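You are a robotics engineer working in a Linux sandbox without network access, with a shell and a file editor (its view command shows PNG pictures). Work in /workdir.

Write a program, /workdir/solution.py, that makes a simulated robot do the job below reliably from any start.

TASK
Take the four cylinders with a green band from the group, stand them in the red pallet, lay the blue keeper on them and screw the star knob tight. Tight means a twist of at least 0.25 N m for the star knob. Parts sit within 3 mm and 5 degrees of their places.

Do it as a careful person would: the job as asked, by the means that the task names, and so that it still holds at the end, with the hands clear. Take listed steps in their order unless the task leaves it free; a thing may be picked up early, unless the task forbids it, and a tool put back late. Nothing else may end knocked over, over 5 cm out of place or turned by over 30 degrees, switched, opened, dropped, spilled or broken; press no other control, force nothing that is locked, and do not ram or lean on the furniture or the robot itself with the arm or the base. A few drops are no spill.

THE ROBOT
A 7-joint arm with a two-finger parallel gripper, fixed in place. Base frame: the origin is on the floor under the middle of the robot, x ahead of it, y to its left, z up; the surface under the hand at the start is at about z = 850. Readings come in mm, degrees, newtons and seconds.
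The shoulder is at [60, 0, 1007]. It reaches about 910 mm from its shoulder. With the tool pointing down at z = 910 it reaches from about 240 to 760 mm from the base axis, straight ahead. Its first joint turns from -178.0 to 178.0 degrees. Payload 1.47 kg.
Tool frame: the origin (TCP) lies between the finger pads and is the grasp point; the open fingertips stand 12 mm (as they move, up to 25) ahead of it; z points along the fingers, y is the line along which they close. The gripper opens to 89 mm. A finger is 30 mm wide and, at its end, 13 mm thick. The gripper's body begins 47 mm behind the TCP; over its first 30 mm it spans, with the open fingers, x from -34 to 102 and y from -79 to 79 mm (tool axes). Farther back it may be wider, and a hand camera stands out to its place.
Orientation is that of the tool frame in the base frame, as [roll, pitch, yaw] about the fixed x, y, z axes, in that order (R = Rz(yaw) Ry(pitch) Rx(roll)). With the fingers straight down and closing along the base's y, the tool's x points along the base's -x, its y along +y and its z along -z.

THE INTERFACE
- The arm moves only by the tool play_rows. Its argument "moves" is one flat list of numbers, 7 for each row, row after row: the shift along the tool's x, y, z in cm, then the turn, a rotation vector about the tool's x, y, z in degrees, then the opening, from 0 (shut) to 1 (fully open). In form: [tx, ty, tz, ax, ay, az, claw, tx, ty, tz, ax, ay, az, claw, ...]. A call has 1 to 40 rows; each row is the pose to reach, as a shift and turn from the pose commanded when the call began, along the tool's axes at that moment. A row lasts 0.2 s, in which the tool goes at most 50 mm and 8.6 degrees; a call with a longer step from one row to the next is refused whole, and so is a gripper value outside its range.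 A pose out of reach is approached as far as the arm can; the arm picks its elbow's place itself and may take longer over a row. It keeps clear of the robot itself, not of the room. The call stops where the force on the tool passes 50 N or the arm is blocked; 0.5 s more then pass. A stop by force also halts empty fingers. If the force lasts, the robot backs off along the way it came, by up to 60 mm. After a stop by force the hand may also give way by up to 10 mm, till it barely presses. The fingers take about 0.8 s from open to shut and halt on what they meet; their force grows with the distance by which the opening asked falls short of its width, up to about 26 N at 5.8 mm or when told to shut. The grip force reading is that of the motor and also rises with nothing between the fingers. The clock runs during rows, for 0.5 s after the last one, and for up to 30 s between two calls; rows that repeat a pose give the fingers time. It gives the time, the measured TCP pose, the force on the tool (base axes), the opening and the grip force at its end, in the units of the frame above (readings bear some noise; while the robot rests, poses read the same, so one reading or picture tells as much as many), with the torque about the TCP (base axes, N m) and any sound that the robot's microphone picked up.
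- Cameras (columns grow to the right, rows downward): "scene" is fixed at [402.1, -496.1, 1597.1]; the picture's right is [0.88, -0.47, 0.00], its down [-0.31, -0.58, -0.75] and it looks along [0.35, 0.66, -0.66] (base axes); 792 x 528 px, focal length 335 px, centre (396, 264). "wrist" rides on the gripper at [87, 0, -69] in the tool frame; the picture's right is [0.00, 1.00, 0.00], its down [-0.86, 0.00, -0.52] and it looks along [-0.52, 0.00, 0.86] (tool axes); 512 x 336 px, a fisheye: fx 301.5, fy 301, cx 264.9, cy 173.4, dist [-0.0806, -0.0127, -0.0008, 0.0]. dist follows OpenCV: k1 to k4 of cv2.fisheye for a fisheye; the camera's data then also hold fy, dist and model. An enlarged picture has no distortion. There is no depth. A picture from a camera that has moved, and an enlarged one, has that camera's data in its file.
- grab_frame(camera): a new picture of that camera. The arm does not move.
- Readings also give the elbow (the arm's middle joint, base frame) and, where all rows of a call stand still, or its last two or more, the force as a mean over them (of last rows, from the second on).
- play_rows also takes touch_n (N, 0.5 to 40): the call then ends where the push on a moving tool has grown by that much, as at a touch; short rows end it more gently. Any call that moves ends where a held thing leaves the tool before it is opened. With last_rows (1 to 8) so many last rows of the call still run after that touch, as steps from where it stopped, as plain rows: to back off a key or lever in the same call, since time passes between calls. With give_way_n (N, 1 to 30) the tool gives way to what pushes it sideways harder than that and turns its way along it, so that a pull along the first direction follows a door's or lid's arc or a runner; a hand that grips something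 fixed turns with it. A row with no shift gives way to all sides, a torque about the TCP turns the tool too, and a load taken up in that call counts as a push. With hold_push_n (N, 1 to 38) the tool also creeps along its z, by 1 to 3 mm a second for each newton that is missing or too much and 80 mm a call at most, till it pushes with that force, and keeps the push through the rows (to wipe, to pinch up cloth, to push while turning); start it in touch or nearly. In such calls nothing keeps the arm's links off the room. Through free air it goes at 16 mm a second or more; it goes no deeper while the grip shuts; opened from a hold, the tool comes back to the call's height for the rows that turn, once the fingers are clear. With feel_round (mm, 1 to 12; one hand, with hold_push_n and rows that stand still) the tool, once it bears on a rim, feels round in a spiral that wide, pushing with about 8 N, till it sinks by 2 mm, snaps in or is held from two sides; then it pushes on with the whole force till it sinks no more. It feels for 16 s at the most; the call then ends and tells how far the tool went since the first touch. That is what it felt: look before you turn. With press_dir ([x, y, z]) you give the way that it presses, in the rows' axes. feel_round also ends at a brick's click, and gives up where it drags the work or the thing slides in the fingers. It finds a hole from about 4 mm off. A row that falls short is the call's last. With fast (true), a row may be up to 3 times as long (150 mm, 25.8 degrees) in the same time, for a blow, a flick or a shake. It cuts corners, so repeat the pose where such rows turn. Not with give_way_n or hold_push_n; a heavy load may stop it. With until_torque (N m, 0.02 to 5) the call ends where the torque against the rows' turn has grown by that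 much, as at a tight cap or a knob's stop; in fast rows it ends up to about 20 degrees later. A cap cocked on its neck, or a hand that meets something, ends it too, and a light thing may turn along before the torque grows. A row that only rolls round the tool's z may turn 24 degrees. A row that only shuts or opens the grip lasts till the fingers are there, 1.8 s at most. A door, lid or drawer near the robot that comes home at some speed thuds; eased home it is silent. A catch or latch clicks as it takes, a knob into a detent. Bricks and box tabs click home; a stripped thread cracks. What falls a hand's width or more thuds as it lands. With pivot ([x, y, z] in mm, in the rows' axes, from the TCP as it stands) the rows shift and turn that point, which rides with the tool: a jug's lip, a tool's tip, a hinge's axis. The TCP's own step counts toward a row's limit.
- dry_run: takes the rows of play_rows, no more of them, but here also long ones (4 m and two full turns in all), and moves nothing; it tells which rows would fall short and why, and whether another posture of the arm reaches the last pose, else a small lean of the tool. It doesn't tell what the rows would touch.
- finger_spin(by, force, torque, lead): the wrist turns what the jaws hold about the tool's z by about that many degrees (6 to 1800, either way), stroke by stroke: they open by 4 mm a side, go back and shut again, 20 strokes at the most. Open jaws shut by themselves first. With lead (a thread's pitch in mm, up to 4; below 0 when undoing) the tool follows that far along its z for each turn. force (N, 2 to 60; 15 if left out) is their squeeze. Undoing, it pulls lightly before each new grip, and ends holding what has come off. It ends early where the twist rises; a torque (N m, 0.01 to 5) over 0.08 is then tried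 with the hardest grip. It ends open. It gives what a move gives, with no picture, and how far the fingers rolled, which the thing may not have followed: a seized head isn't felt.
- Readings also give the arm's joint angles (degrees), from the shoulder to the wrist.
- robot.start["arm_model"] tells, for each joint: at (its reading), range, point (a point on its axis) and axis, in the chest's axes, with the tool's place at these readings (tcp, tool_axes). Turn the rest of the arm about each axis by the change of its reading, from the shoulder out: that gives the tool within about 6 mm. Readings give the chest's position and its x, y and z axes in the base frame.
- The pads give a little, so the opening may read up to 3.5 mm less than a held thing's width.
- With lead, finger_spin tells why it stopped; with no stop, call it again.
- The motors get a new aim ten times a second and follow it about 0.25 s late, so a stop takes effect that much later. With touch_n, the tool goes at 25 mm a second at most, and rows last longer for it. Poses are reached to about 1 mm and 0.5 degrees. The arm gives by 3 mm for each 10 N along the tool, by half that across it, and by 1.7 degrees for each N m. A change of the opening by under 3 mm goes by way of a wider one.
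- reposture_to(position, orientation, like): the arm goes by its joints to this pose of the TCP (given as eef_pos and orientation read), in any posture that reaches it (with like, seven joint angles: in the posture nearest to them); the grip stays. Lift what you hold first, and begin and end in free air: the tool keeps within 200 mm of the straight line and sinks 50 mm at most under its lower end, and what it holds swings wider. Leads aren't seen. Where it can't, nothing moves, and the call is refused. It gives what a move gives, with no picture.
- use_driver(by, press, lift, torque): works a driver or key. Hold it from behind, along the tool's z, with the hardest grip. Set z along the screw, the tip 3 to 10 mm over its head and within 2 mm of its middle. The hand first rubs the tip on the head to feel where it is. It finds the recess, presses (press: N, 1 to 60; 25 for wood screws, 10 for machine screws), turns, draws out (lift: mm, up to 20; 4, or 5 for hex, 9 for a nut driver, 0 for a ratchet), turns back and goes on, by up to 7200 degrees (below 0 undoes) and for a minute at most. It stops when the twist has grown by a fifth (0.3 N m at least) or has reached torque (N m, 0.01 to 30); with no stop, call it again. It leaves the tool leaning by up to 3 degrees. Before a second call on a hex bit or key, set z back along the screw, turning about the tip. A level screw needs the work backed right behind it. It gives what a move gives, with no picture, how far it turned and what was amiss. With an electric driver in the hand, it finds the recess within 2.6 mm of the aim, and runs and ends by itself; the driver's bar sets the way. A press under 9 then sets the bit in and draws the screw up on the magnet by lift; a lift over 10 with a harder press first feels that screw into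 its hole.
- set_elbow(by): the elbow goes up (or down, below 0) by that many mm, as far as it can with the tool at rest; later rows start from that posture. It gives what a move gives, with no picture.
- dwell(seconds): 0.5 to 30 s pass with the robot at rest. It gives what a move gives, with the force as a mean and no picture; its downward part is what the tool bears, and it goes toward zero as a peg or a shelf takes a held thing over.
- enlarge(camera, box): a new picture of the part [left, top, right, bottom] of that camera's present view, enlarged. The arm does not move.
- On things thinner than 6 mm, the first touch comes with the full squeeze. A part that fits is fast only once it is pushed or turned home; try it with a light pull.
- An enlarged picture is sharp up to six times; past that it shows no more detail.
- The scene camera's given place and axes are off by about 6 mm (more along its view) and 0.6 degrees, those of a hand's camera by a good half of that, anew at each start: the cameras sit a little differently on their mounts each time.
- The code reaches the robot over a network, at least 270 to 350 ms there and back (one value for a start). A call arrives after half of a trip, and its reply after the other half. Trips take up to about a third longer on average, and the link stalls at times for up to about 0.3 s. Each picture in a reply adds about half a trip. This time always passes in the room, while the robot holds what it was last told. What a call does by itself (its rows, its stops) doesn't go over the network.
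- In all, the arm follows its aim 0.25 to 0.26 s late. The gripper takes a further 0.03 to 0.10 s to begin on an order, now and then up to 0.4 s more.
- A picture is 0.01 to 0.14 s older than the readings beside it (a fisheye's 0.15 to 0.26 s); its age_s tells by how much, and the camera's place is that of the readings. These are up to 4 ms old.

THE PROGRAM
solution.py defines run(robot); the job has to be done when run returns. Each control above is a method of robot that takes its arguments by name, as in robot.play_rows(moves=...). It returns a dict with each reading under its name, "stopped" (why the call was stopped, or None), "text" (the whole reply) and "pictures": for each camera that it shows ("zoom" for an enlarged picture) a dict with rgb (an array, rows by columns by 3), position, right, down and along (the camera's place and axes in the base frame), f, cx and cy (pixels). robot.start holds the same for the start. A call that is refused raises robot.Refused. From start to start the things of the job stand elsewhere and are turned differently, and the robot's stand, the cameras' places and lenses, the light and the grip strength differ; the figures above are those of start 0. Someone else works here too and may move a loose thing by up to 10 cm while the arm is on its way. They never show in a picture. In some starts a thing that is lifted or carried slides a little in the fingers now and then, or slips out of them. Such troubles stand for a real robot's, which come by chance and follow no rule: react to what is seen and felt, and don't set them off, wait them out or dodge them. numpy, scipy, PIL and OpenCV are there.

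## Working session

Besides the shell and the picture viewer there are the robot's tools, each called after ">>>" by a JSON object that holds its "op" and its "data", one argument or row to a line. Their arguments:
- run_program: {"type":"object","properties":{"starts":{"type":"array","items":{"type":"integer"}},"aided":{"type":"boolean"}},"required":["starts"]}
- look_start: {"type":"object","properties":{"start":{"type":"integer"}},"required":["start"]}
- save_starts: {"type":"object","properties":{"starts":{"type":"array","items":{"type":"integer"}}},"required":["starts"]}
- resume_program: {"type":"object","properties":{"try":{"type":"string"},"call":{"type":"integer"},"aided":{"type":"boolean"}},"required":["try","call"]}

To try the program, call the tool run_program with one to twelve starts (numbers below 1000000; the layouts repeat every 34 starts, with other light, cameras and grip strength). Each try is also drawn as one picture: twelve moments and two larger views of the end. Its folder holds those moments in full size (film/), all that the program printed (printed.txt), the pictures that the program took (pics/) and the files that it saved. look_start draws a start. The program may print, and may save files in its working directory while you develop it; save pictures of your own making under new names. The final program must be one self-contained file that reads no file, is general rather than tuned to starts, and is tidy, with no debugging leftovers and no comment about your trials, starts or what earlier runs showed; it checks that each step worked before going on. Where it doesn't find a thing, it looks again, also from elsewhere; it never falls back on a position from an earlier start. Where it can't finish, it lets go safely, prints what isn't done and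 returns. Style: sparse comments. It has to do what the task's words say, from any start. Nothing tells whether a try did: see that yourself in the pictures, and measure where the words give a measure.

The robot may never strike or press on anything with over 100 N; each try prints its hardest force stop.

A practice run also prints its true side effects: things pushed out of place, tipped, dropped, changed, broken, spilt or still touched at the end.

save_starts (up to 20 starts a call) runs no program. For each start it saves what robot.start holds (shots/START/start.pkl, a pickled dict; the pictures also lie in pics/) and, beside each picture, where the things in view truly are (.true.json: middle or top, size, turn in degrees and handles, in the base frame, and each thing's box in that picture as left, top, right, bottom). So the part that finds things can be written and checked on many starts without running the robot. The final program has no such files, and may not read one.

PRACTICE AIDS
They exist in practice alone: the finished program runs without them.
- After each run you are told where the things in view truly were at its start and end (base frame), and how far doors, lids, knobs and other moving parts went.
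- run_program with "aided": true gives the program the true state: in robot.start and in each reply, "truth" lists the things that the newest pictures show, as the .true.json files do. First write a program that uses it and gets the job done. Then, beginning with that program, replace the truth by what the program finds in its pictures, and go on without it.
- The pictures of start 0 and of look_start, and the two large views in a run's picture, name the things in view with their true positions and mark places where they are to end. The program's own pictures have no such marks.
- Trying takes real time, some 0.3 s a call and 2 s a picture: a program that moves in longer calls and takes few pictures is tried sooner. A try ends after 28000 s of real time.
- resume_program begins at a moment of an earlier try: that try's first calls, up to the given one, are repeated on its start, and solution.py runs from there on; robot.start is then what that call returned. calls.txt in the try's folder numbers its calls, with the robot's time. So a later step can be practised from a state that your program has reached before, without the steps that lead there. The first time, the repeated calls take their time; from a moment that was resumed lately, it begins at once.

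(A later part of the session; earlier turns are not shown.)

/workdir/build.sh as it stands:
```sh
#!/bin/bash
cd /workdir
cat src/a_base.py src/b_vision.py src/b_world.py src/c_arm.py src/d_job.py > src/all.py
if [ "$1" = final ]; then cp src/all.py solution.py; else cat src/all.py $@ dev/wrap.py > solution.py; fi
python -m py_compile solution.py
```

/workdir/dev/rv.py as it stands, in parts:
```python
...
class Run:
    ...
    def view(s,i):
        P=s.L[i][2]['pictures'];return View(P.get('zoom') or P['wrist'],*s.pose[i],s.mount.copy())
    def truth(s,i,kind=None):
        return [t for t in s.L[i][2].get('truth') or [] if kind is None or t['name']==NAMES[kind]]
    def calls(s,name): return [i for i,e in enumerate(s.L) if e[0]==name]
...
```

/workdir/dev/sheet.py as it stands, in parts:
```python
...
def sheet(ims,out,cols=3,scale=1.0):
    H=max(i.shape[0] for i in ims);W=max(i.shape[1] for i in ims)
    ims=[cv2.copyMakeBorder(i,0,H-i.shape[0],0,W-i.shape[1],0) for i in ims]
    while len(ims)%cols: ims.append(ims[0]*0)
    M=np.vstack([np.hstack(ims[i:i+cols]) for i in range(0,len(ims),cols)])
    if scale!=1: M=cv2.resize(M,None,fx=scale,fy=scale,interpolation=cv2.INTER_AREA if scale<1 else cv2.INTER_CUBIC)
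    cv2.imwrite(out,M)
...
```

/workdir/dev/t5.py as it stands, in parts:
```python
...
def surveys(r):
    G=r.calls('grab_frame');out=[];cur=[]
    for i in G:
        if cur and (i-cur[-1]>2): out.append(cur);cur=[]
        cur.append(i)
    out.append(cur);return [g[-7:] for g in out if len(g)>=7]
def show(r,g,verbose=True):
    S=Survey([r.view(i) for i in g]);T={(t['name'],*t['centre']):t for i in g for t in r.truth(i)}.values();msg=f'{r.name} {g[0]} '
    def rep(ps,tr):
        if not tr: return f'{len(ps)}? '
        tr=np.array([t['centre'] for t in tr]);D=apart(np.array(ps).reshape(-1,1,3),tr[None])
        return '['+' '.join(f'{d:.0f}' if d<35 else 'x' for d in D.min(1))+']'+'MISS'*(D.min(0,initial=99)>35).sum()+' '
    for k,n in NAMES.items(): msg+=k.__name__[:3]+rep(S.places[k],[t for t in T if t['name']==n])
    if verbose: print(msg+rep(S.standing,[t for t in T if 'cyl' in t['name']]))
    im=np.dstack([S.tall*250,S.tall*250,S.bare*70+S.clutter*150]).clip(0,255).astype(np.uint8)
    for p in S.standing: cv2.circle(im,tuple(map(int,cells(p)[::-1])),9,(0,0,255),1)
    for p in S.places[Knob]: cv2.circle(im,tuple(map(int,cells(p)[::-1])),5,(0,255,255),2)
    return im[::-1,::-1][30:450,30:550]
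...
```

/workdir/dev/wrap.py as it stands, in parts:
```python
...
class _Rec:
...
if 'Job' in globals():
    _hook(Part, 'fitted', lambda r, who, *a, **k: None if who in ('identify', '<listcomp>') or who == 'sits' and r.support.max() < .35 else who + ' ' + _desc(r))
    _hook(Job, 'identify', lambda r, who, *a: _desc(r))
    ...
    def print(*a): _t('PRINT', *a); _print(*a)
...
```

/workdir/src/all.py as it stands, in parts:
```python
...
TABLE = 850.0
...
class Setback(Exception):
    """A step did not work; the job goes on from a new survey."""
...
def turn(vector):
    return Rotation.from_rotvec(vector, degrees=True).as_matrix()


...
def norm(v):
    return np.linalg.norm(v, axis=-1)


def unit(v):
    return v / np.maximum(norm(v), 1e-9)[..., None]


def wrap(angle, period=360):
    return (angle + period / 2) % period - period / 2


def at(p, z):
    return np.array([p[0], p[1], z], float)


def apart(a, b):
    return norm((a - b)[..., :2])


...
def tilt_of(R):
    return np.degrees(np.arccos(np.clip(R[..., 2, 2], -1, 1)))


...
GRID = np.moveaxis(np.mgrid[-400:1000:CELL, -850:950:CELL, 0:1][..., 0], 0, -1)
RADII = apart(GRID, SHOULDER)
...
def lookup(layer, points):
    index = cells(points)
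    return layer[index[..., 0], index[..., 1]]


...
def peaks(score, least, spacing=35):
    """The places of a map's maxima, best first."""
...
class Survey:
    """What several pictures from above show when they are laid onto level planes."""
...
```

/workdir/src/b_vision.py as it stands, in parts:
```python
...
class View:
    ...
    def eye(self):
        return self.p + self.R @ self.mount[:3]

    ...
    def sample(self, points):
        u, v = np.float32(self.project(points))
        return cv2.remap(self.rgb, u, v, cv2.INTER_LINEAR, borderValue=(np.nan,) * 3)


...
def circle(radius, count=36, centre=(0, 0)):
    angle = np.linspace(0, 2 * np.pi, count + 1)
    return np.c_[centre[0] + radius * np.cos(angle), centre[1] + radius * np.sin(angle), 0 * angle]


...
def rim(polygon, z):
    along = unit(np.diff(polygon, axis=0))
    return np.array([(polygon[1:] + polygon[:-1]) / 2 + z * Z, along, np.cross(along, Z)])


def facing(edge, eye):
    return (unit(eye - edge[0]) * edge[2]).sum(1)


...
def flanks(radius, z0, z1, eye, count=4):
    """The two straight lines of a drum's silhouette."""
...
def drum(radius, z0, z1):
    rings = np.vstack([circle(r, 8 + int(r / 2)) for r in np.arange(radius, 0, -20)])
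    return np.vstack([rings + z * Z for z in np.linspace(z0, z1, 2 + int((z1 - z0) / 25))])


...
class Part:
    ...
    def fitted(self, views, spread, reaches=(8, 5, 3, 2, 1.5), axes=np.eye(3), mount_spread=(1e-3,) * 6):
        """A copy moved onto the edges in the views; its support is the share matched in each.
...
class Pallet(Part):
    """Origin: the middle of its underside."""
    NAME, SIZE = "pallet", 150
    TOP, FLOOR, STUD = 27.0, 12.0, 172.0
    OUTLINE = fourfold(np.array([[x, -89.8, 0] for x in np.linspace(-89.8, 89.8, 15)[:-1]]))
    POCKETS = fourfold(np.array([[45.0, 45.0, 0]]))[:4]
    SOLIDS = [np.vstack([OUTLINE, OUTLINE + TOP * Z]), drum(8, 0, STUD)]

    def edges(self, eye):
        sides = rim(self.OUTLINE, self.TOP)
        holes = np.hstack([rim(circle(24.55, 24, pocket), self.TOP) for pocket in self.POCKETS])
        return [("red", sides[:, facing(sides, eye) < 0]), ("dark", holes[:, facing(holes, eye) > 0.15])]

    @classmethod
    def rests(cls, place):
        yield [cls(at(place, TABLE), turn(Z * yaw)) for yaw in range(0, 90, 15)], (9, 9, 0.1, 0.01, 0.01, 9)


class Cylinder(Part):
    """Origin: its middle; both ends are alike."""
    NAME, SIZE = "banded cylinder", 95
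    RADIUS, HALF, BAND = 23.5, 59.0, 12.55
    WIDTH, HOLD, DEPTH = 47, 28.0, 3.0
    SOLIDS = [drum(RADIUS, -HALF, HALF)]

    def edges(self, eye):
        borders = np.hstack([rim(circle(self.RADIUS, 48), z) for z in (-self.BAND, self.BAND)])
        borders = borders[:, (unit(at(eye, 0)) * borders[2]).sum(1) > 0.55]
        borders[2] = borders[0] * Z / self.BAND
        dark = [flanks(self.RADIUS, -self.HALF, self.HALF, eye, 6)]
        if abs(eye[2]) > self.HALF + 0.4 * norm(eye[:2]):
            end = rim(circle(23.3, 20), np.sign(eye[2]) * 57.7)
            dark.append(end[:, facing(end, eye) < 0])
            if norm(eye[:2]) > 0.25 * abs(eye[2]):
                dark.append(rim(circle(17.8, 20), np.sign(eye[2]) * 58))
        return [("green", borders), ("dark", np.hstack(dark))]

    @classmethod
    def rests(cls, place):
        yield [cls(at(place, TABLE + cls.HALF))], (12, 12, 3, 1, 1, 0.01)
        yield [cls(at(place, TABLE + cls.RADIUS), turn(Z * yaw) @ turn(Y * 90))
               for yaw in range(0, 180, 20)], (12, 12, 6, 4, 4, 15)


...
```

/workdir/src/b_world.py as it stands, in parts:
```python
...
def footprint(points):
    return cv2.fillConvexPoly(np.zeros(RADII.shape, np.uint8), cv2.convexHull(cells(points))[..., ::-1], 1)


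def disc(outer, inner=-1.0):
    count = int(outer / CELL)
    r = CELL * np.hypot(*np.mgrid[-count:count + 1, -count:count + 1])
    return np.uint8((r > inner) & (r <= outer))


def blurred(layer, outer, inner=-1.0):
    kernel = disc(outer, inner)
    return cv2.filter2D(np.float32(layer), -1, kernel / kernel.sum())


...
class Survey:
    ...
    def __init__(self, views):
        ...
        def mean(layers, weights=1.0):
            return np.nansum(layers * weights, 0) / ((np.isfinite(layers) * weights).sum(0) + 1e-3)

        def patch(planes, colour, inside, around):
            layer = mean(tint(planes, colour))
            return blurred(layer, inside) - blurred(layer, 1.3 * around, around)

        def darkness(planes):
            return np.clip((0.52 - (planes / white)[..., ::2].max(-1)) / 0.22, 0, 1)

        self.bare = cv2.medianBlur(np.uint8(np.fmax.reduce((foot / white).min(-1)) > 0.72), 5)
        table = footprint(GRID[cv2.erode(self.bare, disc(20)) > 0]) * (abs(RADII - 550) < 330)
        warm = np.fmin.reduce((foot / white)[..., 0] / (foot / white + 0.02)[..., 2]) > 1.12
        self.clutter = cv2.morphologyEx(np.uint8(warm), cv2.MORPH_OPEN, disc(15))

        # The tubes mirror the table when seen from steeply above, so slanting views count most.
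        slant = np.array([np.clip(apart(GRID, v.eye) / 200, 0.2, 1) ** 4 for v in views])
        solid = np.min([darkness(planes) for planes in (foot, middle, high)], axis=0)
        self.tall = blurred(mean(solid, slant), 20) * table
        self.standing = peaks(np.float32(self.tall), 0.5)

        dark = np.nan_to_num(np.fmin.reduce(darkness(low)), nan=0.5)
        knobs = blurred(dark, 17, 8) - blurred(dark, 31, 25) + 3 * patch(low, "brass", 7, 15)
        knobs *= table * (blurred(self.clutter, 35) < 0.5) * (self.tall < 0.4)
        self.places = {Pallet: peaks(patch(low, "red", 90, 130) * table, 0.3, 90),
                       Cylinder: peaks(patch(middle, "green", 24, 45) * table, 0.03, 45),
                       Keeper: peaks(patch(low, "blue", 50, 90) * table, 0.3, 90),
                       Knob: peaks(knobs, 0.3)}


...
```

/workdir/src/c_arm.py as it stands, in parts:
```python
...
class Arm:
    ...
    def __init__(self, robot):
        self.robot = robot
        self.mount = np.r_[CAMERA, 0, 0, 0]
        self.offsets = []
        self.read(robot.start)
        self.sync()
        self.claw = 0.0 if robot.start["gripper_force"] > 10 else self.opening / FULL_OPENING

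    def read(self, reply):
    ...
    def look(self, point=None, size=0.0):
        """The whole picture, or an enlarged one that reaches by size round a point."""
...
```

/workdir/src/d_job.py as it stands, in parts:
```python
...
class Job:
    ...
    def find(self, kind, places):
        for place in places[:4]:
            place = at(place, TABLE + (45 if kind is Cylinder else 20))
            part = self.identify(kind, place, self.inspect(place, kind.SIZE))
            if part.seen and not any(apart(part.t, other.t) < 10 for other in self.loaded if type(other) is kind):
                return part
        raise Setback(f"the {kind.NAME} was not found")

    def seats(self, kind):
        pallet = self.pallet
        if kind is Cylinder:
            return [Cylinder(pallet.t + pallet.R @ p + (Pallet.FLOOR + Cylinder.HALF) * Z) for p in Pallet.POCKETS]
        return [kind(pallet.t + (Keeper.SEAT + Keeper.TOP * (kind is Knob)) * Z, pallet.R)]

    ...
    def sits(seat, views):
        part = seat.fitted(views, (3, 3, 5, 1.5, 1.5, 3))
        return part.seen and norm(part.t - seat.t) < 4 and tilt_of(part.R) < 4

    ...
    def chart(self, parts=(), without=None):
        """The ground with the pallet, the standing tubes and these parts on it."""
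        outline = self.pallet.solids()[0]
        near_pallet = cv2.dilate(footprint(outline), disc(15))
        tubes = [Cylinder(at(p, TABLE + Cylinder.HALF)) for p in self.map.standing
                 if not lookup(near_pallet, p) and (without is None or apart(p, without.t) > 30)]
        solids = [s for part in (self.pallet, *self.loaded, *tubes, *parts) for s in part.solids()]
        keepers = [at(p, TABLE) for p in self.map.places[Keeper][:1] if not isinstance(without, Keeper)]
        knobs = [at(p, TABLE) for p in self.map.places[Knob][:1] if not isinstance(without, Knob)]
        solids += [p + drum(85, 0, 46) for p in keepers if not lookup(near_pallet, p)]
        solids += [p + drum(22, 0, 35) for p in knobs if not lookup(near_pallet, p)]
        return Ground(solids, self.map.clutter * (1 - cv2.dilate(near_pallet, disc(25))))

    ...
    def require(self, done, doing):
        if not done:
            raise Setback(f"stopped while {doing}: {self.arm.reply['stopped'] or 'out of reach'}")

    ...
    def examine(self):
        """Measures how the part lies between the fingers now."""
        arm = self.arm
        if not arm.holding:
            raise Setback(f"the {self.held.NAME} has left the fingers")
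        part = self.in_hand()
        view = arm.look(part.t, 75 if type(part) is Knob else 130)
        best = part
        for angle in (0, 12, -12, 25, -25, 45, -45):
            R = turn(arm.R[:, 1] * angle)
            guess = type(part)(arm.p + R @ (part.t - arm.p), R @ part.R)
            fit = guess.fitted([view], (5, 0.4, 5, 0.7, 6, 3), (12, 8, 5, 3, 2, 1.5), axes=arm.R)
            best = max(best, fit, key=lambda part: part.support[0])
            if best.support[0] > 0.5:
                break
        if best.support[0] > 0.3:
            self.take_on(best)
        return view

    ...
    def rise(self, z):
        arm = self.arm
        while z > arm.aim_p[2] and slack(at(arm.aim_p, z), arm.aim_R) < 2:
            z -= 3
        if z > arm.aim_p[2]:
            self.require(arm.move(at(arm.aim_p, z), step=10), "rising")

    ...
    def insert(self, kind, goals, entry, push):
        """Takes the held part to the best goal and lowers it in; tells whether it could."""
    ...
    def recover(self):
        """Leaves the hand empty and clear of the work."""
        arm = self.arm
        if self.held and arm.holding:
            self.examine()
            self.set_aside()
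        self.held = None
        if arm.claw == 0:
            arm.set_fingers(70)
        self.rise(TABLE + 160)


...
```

View /workdir/pics/s_a.png

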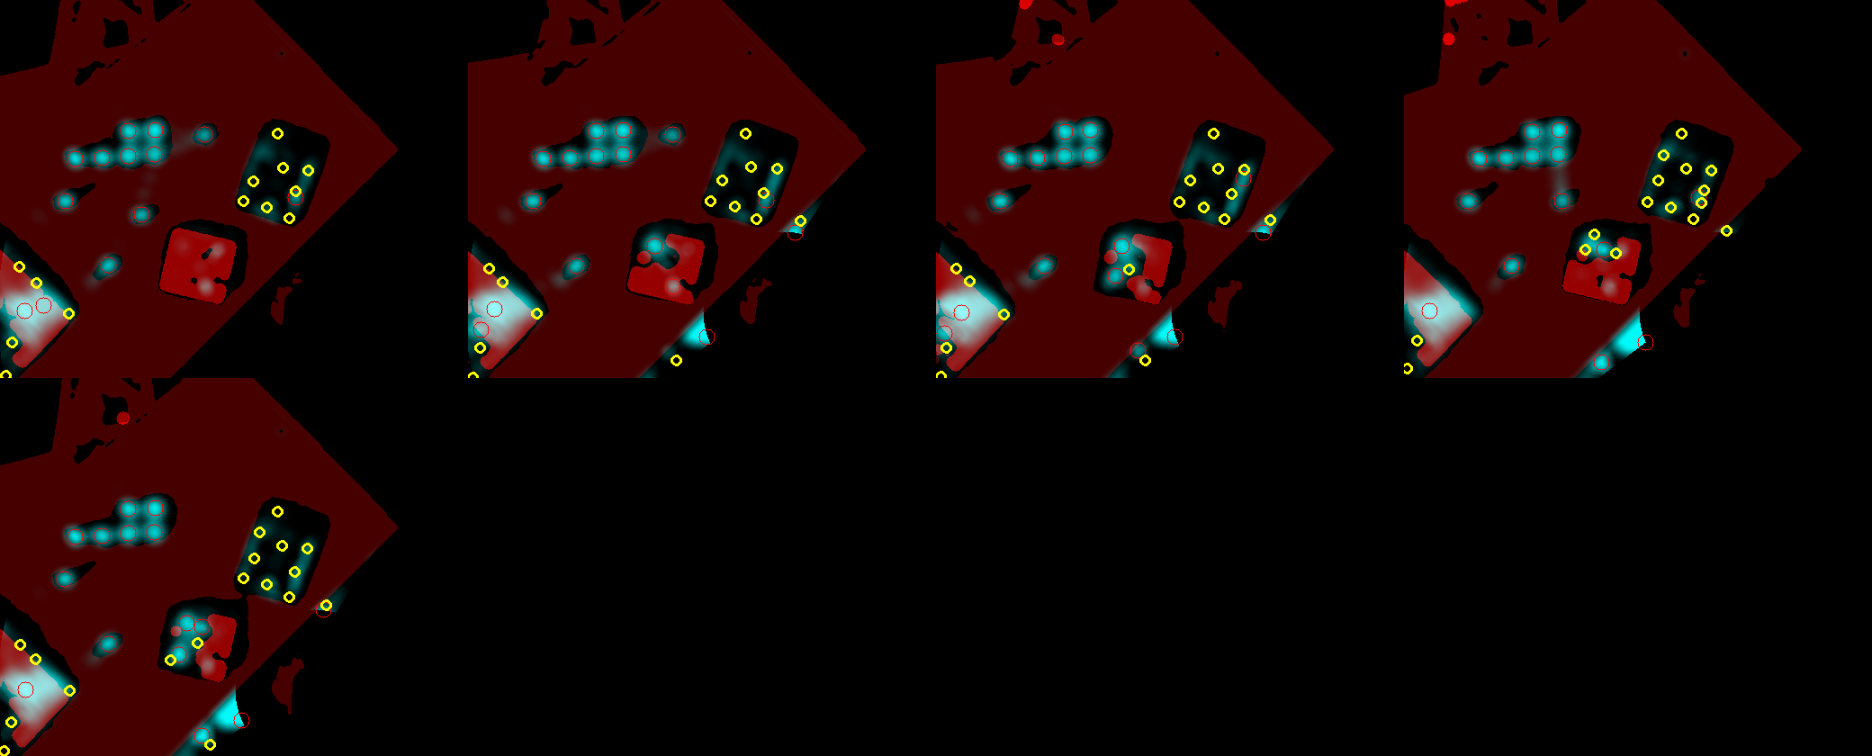

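```bash
cd /workdir; python - <<'E'
s=open('src/b_vision.py').read()
i=s.index('class Cylinder');j=s.index('    @classmethod',i)
s=s[:i]+'''class Tube(Part):
    """Any of the cylinders. Origin: its middle; both ends are alike."""
    RADIUS, HALF = 23.5, 59.0
    SOLIDS = [drum(RADIUS, -HALF, HALF)]

    def edges(self, eye):
        dark = [flanks(self.RADIUS, -self.HALF, self.HALF, eye, 6)]
        if abs(eye[2]) > self.HALF + 0.4 * norm(eye[:2]):
            end = rim(circle(23.3, 20), np.sign(eye[2]) * 57.7)
            dark.append(end[:, facing(end, eye) < 0])
            if norm(eye[:2]) > 0.25 * abs(eye[2]):
                dark.append(rim(circle(17.8, 20), np.sign(eye[2]) * 58))
        return [("dark", np.hstack(dark))]


class Cylinder(Tube):
    NAME, SIZE = "banded cylinder", 95
    WIDTH, HOLD, DEPTH = 47, 28.0, 3.0
    BAND = 12.55

    def edges(self, eye):
        borders = np.hstack([rim(circle(self.RADIUS, 56), z) for z in (-self.BAND, self.BAND)])
        borders = borders[:, (unit(at(eye, 0)) * borders[2]).sum(1) > 0.55]
        borders[2] = borders[0] * Z / self.BAND
        return [("green", borders), *super().edges(eye)]

'''+s[j:]
open('src/b_vision.py','w').write(s)
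E
./build.sh; cd dev; cat > t4.py <<'E'
from t5 import *
ims=[]
for n,k in (('021_start0',0),('021_start0',3),('020_start3',0),('020_start21',0),('020_start28',0),('020_start6',0)):
    r=Run(n);g=surveys(r)[k] if n<'021' and 0 or n>'021' else r.calls('grab_frame');V=[r.view(i) for i in g];S=Survey(V)
    T=np.array([t['centre'] for i in g for t in r.truth(i) if 'cyl' in t['name']]);t0=time.time();o=[]
    for p in peaks(np.float32(S.tall),.3):
        f=Tube(at(p,909)).fitted(V,(6,6,.5,.1,.1,.01),(9,5,3,2));d=apart(T,f.t).min()
        o.append((round(min(d,99)),*np.sort(f.support)[::-1][:2].round(2),round(lookup(S.tall,p),2)))
    print(n,round(time.time()-t0,1),'true',' '.join('%d:%.2f/%.2f/%.2f'%x for x in o if x[0]<15),'\n   false',' '.join('%.2f/%.2f/%.2f'%x[1:] for x in sorted(o,key=lambda x:-x[1]) if x[0]>=15 and x[1]>.2))
    foot=np.array([v.sample(GRID+856*Z) for v in V]);w=np.array([np.nanpercentile(p[RADII<800],85,axis=0) for p in foot])[:,None,None];q=foot/w
    ims.append(np.uint8(np.clip((np.nan_to_num(np.fmin.reduce((q[...,0]-q[...,2])))+.1)*800,0,255))[::-1,::-1])
sheet([np.dstack([i]*3) for i in ims],'/workdir/pics/s_a.png',6,.45)
E
python t4.py
```

```text
021_start0 1.3 true 1:0.40/0.30/0.92 2:0.40/0.37/0.88 1:0.33/0.26/0.87 0:0.44/0.36/0.85 2:0.42/0.32/0.84 0:0.45/0.33/0.78 2:0.38/0.35/0.77 1:0.37/0.33/0.75 0:0.67/0.40/0.68 0:0.36/0.34/0.62 
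   false 0.27/0.07/0.43
021_start0 1.5 true 1:0.40/0.29/0.95 1:0.40/0.31/0.90 1:0.36/0.30/0.84 1:0.36/0.35/0.83 1:0.47/0.28/0.81 1:0.43/0.40/0.79 0:0.45/0.45/0.79 1:0.45/0.37/0.66 
   false 0.38/0.28/0.88 0.32/0.13/0.89 0.28/0.00/0.44
020_start3 0.8 true 5:0.32/0.28/0.83 4:0.43/0.23/0.81 3:0.38/0.28/0.78 3:0.40/0.23/0.76 5:0.37/0.21/0.75 3:0.27/0.20/0.61 2:0.47/0.00/0.40 
   false 0.36/0.33/0.88 0.31/0.23/0.84 0.30/0.26/0.82 0.23/0.00/1.00
020_start21 0.9 true 1:0.40/0.33/0.89 3:0.33/0.21/0.85 3:0.35/0.26/0.82 2:0.29/0.28/0.81 2:0.23/0.19/0.80 4:0.28/0.19/0.80 1:0.63/0.30/0.75 
   false 0.36/0.28/0.91 0.28/0.23/0.93 0.23/0.20/0.94 0.23/0.00/0.51
020_start28 1.1 true 2:0.37/0.33/0.82 5:0.33/0.31/0.80 3:0.28/0.26/0.79 2:0.28/0.19/0.76 1:0.35/0.30/0.66 
   false 0.43/0.00/0.81 0.36/0.29/0.89 0.24/0.00/1.00 0.24/0.03/0.97 0.21/0.13/0.85
020_start6 0.8 true 4:0.37/0.21/0.81 3:0.30/0.24/0.67 4:0.33/0.17/0.58 4:0.40/0.00/0.32 
   false 0.44/0.36/0.91 0.33/0.31/0.78 0.30/0.07/0.59 0.29/0.28/0.76 0.26/0.10/0.80
```

View /workdir/pics/s_a.png

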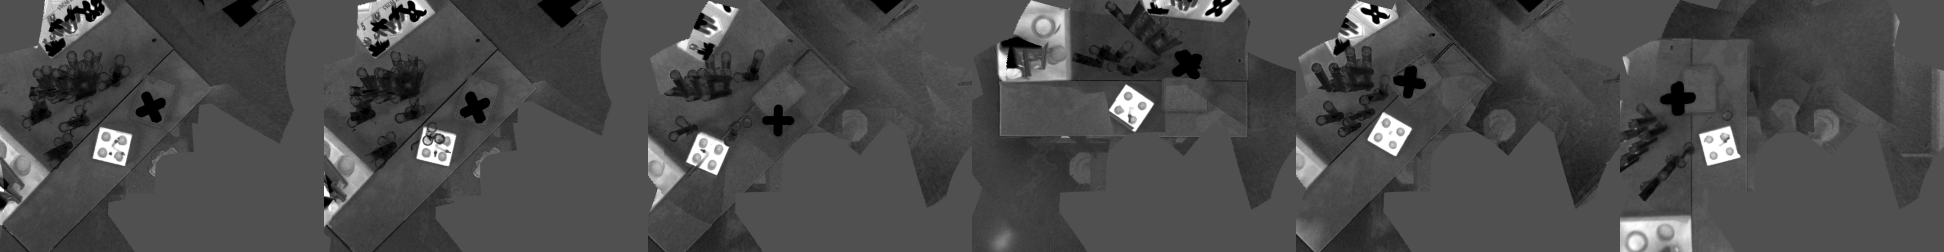

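```bash
cd /workdir; cat > dev/ed.py <<'E'
def edit(path,*pairs):
    s=open('/workdir/'+path).read()
    for a,b in zip(pairs[::2],pairs[1::2]):
        assert s.count(a)==1,(s.count(a),a)
        s=s.replace(a,b)
    open('/workdir/'+path,'w').write(s)
def between(path,a,b,new):
    s=open('/workdir/'+path).read();i=s.index(a);j=s.index(b,i) if b else len(s)
    open('/workdir/'+path,'w').write(s[:i]+new+s[j:])
E
python - <<'E'
import sys;sys.path.insert(0,'dev')
from ed import *
between('src/b_world.py','        self.bare = ','        self.places = ','''        warm = np.fmin.reduce((foot / white) @ (X - Z)) > 0.055
        self.clutter = np.uint8(blurred(warm, 30) > 0.35)
        self.bare = cv2.medianBlur(np.uint8(np.fmax.reduce((foot / white).min(-1)) > 0.72), 5) * (1 - self.clutter)
        table = footprint(GRID[cv2.erode(self.bare, disc(20)) > 0]) * (abs(RADII - 550) < 330)

        # The tubes mirror the table when seen from steeply above, so slanting views count most.
        slant = np.array([np.clip(apart(GRID, v.eye) / 200, 0.2, 1) ** 4 for v in views])
        solid = np.min([darkness(planes) for planes in (foot, middle, high)], axis=0)
        tubes = [Tube(at(p, TABLE + Tube.HALF)).fitted(views, (6, 6, 0.5, 0.1, 0.1, 0.01), (9, 5, 3, 2))
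                 for p in peaks(blurred(mean(solid, slant), 20) * table, 0.25)]
        self.tubes = [tube for tube in tubes if np.sort(tube.support)[-2:].sum() > 0.38]

        dark = np.nan_to_num(np.fmin.reduce(darkness(low)), nan=0.5)
        knobs = blurred(dark, 17, 8) - blurred(dark, 31, 25) + 3 * patch(low, "brass", 7, 15)
        knobs *= table * (blurred(self.clutter, 35) < 0.5)
''')
edit('src/b_world.py','Knob: peaks(knobs, 0.3)}','Knob: [p for p in peaks(knobs, 0.3) if all(apart(p, t.t) > 35 for t in self.tubes)]}')
edit('src/d_job.py','''        tubes = [Cylinder(at(p, TABLE + Cylinder.HALF)) for p in self.map.standing
                 if not lookup(near_pallet, p) and (without is None or apart(p, without.t) > 30)]
''','''        tubes = [tube for tube in self.map.tubes
                 if not lookup(near_pallet, tube.t) and (without is None or apart(tube.t, without.t) > 30)]
''',
'return part.seen and norm(part.t - seat.t) < 4 and tilt_of(part.R) < 4','return part.support.max() > 0.4 and norm(part.t - seat.t) < 6 and tilt_of(part.R) < 4',
'''            if part.seen and not any(apart(part.t, other.t) < 10 for other in self.loaded if type(other) is kind):
''','''            if part.seen and all(norm(part.t - seat.t) > 6 for seat in self.seats(kind)):
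''',
'''        if self.held and arm.holding:
            self.examine()
''','''        if self.held and arm.holding:
            self.rise(arm.p[2] + 20)
            self.examine()
''',
"raise Setback(f\"stopped while {doing}: {self.arm.reply['stopped'] or 'out of reach'}\")",
"raise Setback(f\"the arm {'was stopped' if self.arm.reply['stopped'] else 'fell short'} while {doing}\")")
between('src/d_job.py','        view = arm.look(part.t, 75','        if best.support[0] > 0.3:','''        view = arm.look(part.t, part.SIZE * 0.7)
        best = part
        for slide, angle in ((0, 0), (12, 0), (25, 0), (35, 0), *product((0, 20), (15, -15, 30, -30, 45, -45))):
            R = turn(arm.R[:, 1] * angle)
            guess = type(part)(arm.p + R @ (part.t - arm.p) - slide * Z, R @ part.R)
            fit = guess.fitted([view], (5, 0.4, 5, 0.7, 6, 3), (8, 5, 3, 2, 1.5), axes=arm.R)
            best = max(best, fit, key=lambda part: part.support[0])
            if best.seen:
                break
''')
edit('dev/wrap.py',"who in ('identify', '<listcomp>')","who in ('identify', '<listcomp>', '__init__') or who == 'examine' and r.support[0] < .3")
edit('dev/t5.py',"rep(S.standing,","rep([t.t for t in S.tubes],","np.dstack([S.tall*250,S.tall*250,S.bare*70+S.clutter*150])","np.dstack([S.bare*120,S.bare*120,S.bare*120+S.clutter*150])","for p in S.standing:","for p in [t.t for t in S.tubes]:")
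E
./build.sh; cd dev; python t5.py 021_start0
```

```text
021_start0 11 Pal[1 x] Cyl[11 7 14 6] Kee[2] Kno[4 x x x x x x x x x x] [1 2 1 0 2 0 2 1 0 0] 
021_start0 75 Pal[1 x] Cyl[11 7 12 3] Kee[2] Kno[4 x x x x x x x x x x x x x x] [1 0 1 1 1 1 1 1 1 1] 
021_start0 123 Pal[2 x] Cyl[11 14 3 3] Kee[2] Kno[4 x x x x x x x x x x x x x x x x] [2 2 1 2 0 1 0 1 1 2] 
021_start0 172 Pal[1 x] Cyl[12 13 3 8] Kee[2] Kno[4 x x x x x x x x x x x x x x x] [1 1 x x 1 1 1 1 0 1]MISS 
021_start0 219 Pal[4 x] Cyl[11 1 14 3] Kee[2] Kno[4 x x x x x x x x x x x x x x x x] [0 x 2 1 3 2 1 2 0 1] 
```

>>> {"op": "run_program", "data": {
  "starts": [0,9,14],
  "aided": true
}}

```text
start 0: the program ran to its end; ended at 937 s after 436 calls; force stops 0; side effects: pal knob is still touched; picture: runs/022_start0/film.png
truly, at the start (base frame, mm): transfer pallet middle [186.0, 324.0, 936.0], turned 77.0 degrees; banded cylinder middle [324.0, 483.0, 909.0], turned 151.0 degrees; banded cylinder middle [544.0, 306.0, 909.0], turned 142.0 degrees; banded cylinder middle [363.0, 696.0, 909.0], turned 90.0 degrees; banded cylinder middle [184.0, 575.0, 909.0], turned -93.0 degrees; keeper cross middle [403.0, 110.0, 874.0], turned -20.0 degrees; star knob middle [549.0, 103.0, 869.0], turned -30.0 degrees
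truly, at the end (base frame, mm): transfer pallet middle [186.0, 324.0, 936.0], turned 77.0 degrees; banded cylinder middle [239.0, 358.0, 921.0], turned 161.0 degrees; banded cylinder middle [152.0, 378.0, 921.0], turned 166.0 degrees; banded cylinder middle [132.0, 292.0, 921.0], turned -123.0 degrees; banded cylinder middle [219.0, 270.0, 921.0], turned 118.0 degrees; keeper cross middle [186.0, 325.0, 988.0], turned 76.0 degrees; star knob middle [186.0, 324.0, 1030.0], turned 69.0 degrees; black cylinder middle [490.0, 443.0, 909.0], turned 66.0 degrees; black cylinder middle [488.0, 517.0, 909.0], turned 29.0 degrees; keeper tray middle [436.0, 98.0, 857.0], turned -20.0 degrees; black cylinder middle [564.0, 443.0, 909.0], turned 103.0 degrees; black cylinder middle [484.0, 590.0, 909.0], turned -8.0 degrees; black cylinder middle [560.0, 517.0, 909.0], turned 140.0 degrees
Setback: the banded cylinder is no longer where it was.
Setback: the arm was stopped while carrying.
Setback: the arm was stopped while carrying.
Done: four cylinders and the keeper are on the pallet, and the knob is tight.

start 9: the program ran to its end; ended at 788 s after 353 calls; force stops 0; side effects: pal knob is still touched; picture: runs/022_start9/film.png
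truly, at the start (base frame, mm): transfer pallet middle [271.0, 243.0, 936.0], turned -45.0 degrees; banded cylinder middle [236.0, 599.0, 909.0], turned -110.0 degrees; banded cylinder middle [282.0, 443.0, 909.0], turned -104.0 degrees; banded cylinder middle [613.0, 256.0, 909.0], turned 147.0 degrees; banded cylinder middle [332.0, 533.0, 909.0], turned -128.0 degrees; keeper cross middle [499.0, 79.0, 874.0], turned -57.0 degrees; star knob middle [392.0, 405.0, 865.0], turned -130.0 degrees; black cylinder middle [525.0, 407.0, 909.0], turned 66.0 degrees; black cylinder middle [523.0, 481.0, 909.0], turned 29.0 degrees; black cylinder middle [520.0, 554.0, 909.0], turned -8.0 degrees; black cylinder middle [599.0, 407.0, 909.0], turned 103.0 degrees; black cylinder middle [596.0, 482.0, 909.0], turned 140.0 degrees; black cylinder middle [519.0, 630.0, 909.0], turned -45.0 degrees
truly, at the end (base frame, mm): transfer pallet middle [271.0, 243.0, 936.0], turned -45.0 degrees; banded cylinder middle [269.0, 179.0, 921.0], turned 140.0 degrees; banded cylinder middle [270.0, 307.0, 921.0], turned -75.0 degrees; banded cylinder middle [207.0, 243.0, 921.0], turned -22.0 degrees; banded cylinder middle [335.0, 242.0, 921.0], turned 162.0 degrees; keeper cross middle [270.0, 242.0, 988.0], turned 45.0 degrees; star knob middle [271.0, 243.0, 1035.0], turned 170.0 degrees; black cylinder middle [525.0, 407.0, 909.0], turned 66.0 degrees; keeper tray middle [518.0, 49.0, 857.0], turned -57.0 degrees; black cylinder middle [523.0, 481.0, 909.0], turned 29.0 degrees; black cylinder middle [599.0, 407.0, 909.0], turned 103.0 degrees; black cylinder middle [520.0, 554.0, 909.0], turned -8.0 degrees; black cylinder middle [596.0, 482.0, 909.0], turned 140.0 degrees
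Setback: the arm was stopped while carrying.
Done: four cylinders and the keeper are on the pallet, and the knob is tight.

start 14: the program ran to its end; ended at 8 s after 14 calls; force stops 0; side effects: none; picture: runs/022_start14/film.png
truly, at the start (base frame, mm): transfer pallet middle [427.0, 135.0, 936.0], turned -15.0 degrees; banded cylinder middle [657.0, -26.0, 909.0], turned 44.0 degrees; banded cylinder middle [628.0, 80.0, 909.0], turned 75.0 degrees; banded cylinder middle [710.0, 149.0, 909.0], turned 127.0 degrees; banded cylinder middle [623.0, 175.0, 909.0], turned -164.0 degrees; keeper cross middle [628.0, -155.0, 873.0], turned -70.0 degrees; star knob middle [434.0, -417.0, 865.0], turned 48.0 degrees; keeper tray middle [548.0, -230.0, 857.0], turned -90.0 degrees; black cylinder middle [760.0, -33.0, 909.0], turned 21.0 degrees
truly, at the end (base frame, mm): transfer pallet middle [427.0, 135.0, 936.0], turned -15.0 degrees; banded cylinder middle [657.0, -26.0, 909.0], turned 44.0 degrees; banded cylinder middle [628.0, 80.0, 909.0], turned 75.0 degrees; banded cylinder middle [710.0, 149.0, 909.0], turned 127.0 degrees; banded cylinder middle [623.0, 175.0, 909.0], turned -164.0 degrees; keeper cross middle [628.0, -155.0, 873.0], turned -70.0 degrees; star knob middle [434.0, -417.0, 865.0], turned 48.0 degrees; keeper tray middle [548.0, -230.0, 857.0], turned -90.0 degrees; black cylinder middle [760.0, -33.0, 909.0], turned 21.0 degrees
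Setback: play_rows was refused: 1.0045045045045045 is not a number from 0 to 1.
Setback: play_rows was refused: 1.0045045045045045 is not a number from 0 to 1.
Setback: play_rows was refused: 1.0045045045045045 is not a number from 0 to 1.
Setback: play_rows was refused: 1.0045045045045045 is not a number from 0 to 1.
Setback: play_rows was refused: 1.0045045045045045 is not a number from 0 to 1.
Setback: play_rows was refused: 1.0045045045045045 is not a number from 0 to 1.
Setback: play_rows was refused: 1.0045045045045045 is not a number from 0 to 1.
Setback: play_rows was refused: 1.0045045045045045 is not a number from 0 to 1.
Setback: play_rows was refused: 1.0045045045045045 is not a number from 0 to 1.
Setback: play_rows was refused: 1.0045045045045045 is not a number from 0 to 1.
Setback: play_rows was refused: 1.0045045045045045 is not a number from 0 to 1.
Setback: play_rows was refused: 1.0045045045045045 is not a number from 0 to 1.
Setback: play_rows was refused: 1.0045045045045045 is not a number from 0 to 1.
Setback: play_rows was refused: 1.0045045045045045 is not a number from 0 to 1.
Not done: the cylinders, the keeper and the knob.
```

```bash
cd /workdir; sed -i 's|else self.opening / FULL_OPENING|else min(self.opening / FULL_OPENING, 1.0)|' src/c_arm.py; cat > dev/tr.sh <<'E'
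#!/bin/bash
# run pattern
grep -E "$2" /workdir/runs/$1/trace.txt | sed -E 's/call play_rows //; s/fitted //; s/ yaw -?0.0//; s/Cylinder/Cyl/; s/ ttilt/ tt/; s/stopped in row/STOP/; s/: the force on the tool.*//; s/ +/ /g; s/\[ /[/g; s/ \]/]/g; s/, /,/g' | cut -c1-150
E
chmod +x dev/tr.sh; dev/tr.sh 022_start0 'take_on|PRINT|stopped|insert' | head -60; dev/tr.sh 022_start0 . | tail -34
```

```text
#52 take_on [1.3 0.5 31.9] axis [0.1 -0.9 0.] open 68.8
#55 take_on [0.8 -0.3 32.7] axis [0. -0.5 0.] open 46.2
#57 take_on [1.2 -0.2 32.9] axis [0.1 -0.3 0.] open 46.2
#57 insert Pallet [185.8 324.9 849.9] tilt 0.0 sup [0.52] err [-0.2 0.9 -0.1] yaw -0.1 tt 0
#62 take_on [0.8 -0.1 32.7] axis [-0. -1.2 0.] open 46.2
#100 take_on [0.3 -1. 32.] axis [0.1 -0.6 0.] open 69.0
#103 take_on [0.8 -0.5 32.2] axis [-0.2 -0.7 0.] open 46.2
#105 take_on [1. -0.5 34.3] axis [-0.1 -0.6 0.] open 45.7
#105 insert Pallet [185.3 324.8 849.9] tilt 0.0 sup [0.37] err [-0.7 0.8 -0.1] tt 0
#108 take_on [0.9 -0.7 34.3] axis [-0.1 -1.3 0.] open 45.7
#146 take_on [0. 1.3 30.] axis [0.3 -0.6 0.] open 69.4
#149 take_on [0.8 -0.3 30.8] axis [0.2 -1. 0.] open 46.0
#151 take_on [0.9 -0.4 30.2] axis [0.4 -1.3 0.] open 46.0
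#151 insert Pallet [185.9 324.5 849.9] tilt 0.0 sup [0.39] err [-0.1 0.5 -0.1] yaw -0.3 tt 0
#156 take_on [0.5 -0.5 31.5] axis [0.4 -1.9 0.] open 45.6
#190 PRINT Setback: the banded cylinder is no longer where it was.
#226 take_on [-12.9 0.2 28.7] axis [0.2 -30.4 0.] open 69.6
#229 take_on [-12.5 -0.3 28.6] axis [-0.4 -30.7 0.] open 46.5
#230 t=492 p=[211.1 614.5 967.1] F=[-1.1,-0.9,-1.3] T=[0.03,0.02,-0.04] o=49.4 STOP 11
#230 PRINT Setback: the arm was stopped while carrying.
#232 take_on [-27.5 -0.4 49.8] axis [-0.2 -29.2 0.] open 46.7
#235 take_on [-28.1 -0.3 50.1] axis [-0.2 -29.2 0.] open 46.7
#237 t=506 p=[208.7 600.7 967.2] F=[-0.2,0.5,-3.9] T=[0.0,0.0,-0.02] o=46.7 STOP 20
#276 take_on [-0.7 1.2 30.6] axis [-0.3 -0.1 0.] open 69.2
#279 take_on [-0.2 -0.2 30.3] axis [-0.5 -0.6 0.] open 46.1
#280 t=598 p=[40.8 364.4 996.4] F=[0.2,0.0,-5.7] T=[-0.02,-0.02,0.02] o=45.6 STOP 20
#280 PRINT Setback: the arm was stopped while carrying.
#282 take_on [-0.1 -0.5 36.4] axis [-0.5 -0.6 0.] open 45.6
#284 take_on [-0.3 -0.6 36.3] axis [-0.5 -0.7 0.] open 45.6
#286 t=612 p=[13.1 393.1 945.7] F=[0.4,-1.0,-5.3] T=[0.06,0.01,-0.01] o=45.6 STOP 21
#325 take_on [1.2 0.2 31.7] axis [0.4 0.1 0.] open 69.4
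#328 take_on [0.9 -0.6 31.5] axis [0.2 -0.4 0.] open 45.9
#330 take_on [0.7 -0.6 31.4] axis [0.1 -0.3 0.] open 45.9
#330 insert Pallet [185.3 324.3 849.9] tilt 0.0 sup [0.32] err [-0.7 0.3 -0.1] yaw -0.4 tt 0
#333 t=712 p=[132.4 291.6 952.7] F=[-0.1,-0.4,-5.4] T=[0.02,-0.01,-0.01] o=45.9 STOP 18
#334 take_on [0.5 -0.5 31.3] axis [0.3 -1.1 0.] open 45.9
#372 take_on [0.4 0.3 45.6] axis [-0.5 0. 0.] open 54.2
#375 take_on [0.1 0.1 46.5] axis [-0.5 -0.1 0.] open 31.3
#377 take_on [0. -0.4 46.4] axis [-0.2 -0.2 0.] open 31.3
#377 insert Pallet [185.2 324.8 849.9] tilt 0.0 sup [0.23] err [-0.8 0.8 -0.1] yaw -0.3 tt 0
#382 take_on [0.5 -0.6 46.6] axis [-0.1 -0.4 0.] open 31.3
#426 take_on [1. 0.4 37.1] axis [-0.7 -0. 0.] open 63.8
#429 take_on [0.2 0.1 37.6] axis [-1. -1.4 0.] open 39.4
#431 take_on [0.5 -0.1 38.9] axis [-1. -0.9 0.] open 39.4
#431 insert Pallet [186.1 324.1 849.9] tilt 0.0 sup [0.1] err [0.1 0.1 -0.1] yaw -0.2 tt 0
#435 t=936 p=[186.1 323.5 1053.3] F=[-0.2,0.2,0.7] T=[-0.03,-0.02,0.01] o=39.4 STOP 9
#436 take_on [0.4 -0.3 38.9] axis [-1. -1.6 0.] open 39.4
#436 PRINT Done: four cylinders and the keeper are on the pallet,and the knob is tight.
#365 choose_grasp [403. 111. 899.] r 361 twist 28 lean 0
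#368 pick Keeper [403.7 110.3 853.3] tilt 0.1 sup [0.65] err [0.6 0.3 -0.7] yaw 0.4 tt 0
#372 t=784 p=[403.2 110.4 899.] F=[0.4,-0.4,-0.8] T=[-0.03,-0.01,0.02] o=54.2 
#372 take_on [0.4 0.3 45.6] axis [-0.5 0. 0.] open 54.2
#375 examine Keeper [403.7 109.1 878.6] tilt 0.1 sup [0.66] err [0.7 -0.9 -1.4] yaw 0.4 tt 0
#375 take_on [0.1 0.1 46.5] axis [-0.5 -0.1 0.] open 31.3
#375 route to [186. 324. 1104.] z 923..1105 len 321 twist -18
#376 t=808 p=[186.9 325.3 1080.8] F=[0.1,0.1,-2.9] T=[0.01,0.0,0.01] o=31.3 
#377 examine Keeper [186.2 325.4 1034.4] tilt 0.3 sup [0.62] err [-0.8 0.4 -1.6] tt 0
#377 take_on [0. -0.4 46.4] axis [-0.2 -0.2 0.] open 31.3
#377 insert Pallet [185.2 324.8 849.9] tilt 0.0 sup [0.23] err [-0.8 0.8 -0.1] yaw -0.3 tt 0
#380 t=820 p=[185.8 325. 1016.1] F=[-2.4,0.1,-0.3] T=[0.06,-0.02,0.1] o=31.3 
#381 t=822 p=[185.9 325.3 1013.2] F=[-0.2,-2.0,4.2] T=[-0.07,0.03,0.16] o=31.3 
#382 examine Keeper [185.4 326. 966.6] tilt 0.1 sup [0.59] err [-0.6 1. -1.4] tt 0
#382 take_on [0.5 -0.6 46.6] axis [-0.1 -0.4 0.] open 31.3
#407 identify Pallet [53.7 775.9 850.] tilt 0.0 sup [0.03 0.18 0.06] err [-132.3 451.9 -0.] yaw -35.2 tt 0
#413 identify Pallet [185.9 324.4 850.] tilt 0.0 sup [0.51 0.76 0.5] err [-0.1 0.4 -0.] yaw -0.2 tt 0
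#413 sits Keeper [185.5 325. 967.3] tilt 0.2 sup [0.7 0.91 0.76] err [-0.5 0.1 -0.7] yaw 0.4 tt 0
#419 identify Knob [550.2 101.7 852.3] tilt 1.5 sup [0.73 0.99 0.93] err [1.1 -0.9 -1.6] yaw 0.1 tt 0
#419 choose_grasp [550. 102. 889.] r 500 twist 42 lean 1
#422 pick Knob [548.9 102.3 852.4] tilt 1.3 sup [0.89] err [-0.2 -0.4 -1.4] yaw 0.1 tt 0
#426 t=900 p=[547.7 103.5 889.5] F=[0.0,0.8,-0.8] T=[0.02,0.0,-0.03] o=63.8 
#426 take_on [1. 0.4 37.1] axis [-0.7 -0. 0.] open 63.8
#429 examine Knob [548.2 102.4 877.8] tilt 0.8 sup [0.79] err [-0.7 -0.5 -2.] yaw 0.3 tt 0
#429 take_on [0.2 0.1 37.6] axis [-1. -1.4 0.] open 39.4
#429 route to [185. 323. 1096.] z 914..1096 len 438 twist -1
#430 t=928 p=[185.5 322. 1072.8] F=[0.5,0.0,-0.6] T=[0.01,-0.02,0.01] o=39.4 
#431 examine Knob [185.2 323.8 1034.] tilt 0.7 sup [0.75] err [-0.8 0.6 -0.8] yaw 0.4 tt 2
#431 take_on [0.5 -0.1 38.9] axis [-1. -0.9 0.] open 39.4
#431 insert Pallet [186.1 324.1 849.9] tilt 0.0 sup [0.1] err [0.1 0.1 -0.1] yaw -0.2 tt 0
#435 t=936 p=[186.1 323.5 1053.3] F=[-0.2,0.2,0.7] T=[-0.03,-0.02,0.01] o=39.4 STOP 9
#436 examine Knob [185.8 324.6 1014.5] tilt 0.9 sup [0.73] err [-0.2 0.9 -0.3] yaw 0.7 tt 0
#436 take_on [0.4 -0.3 38.9] axis [-1. -1.6 0.] open 39.4
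#436 PRINT Done: four cylinders and the keeper are on the pallet,and the knob is tight.
```

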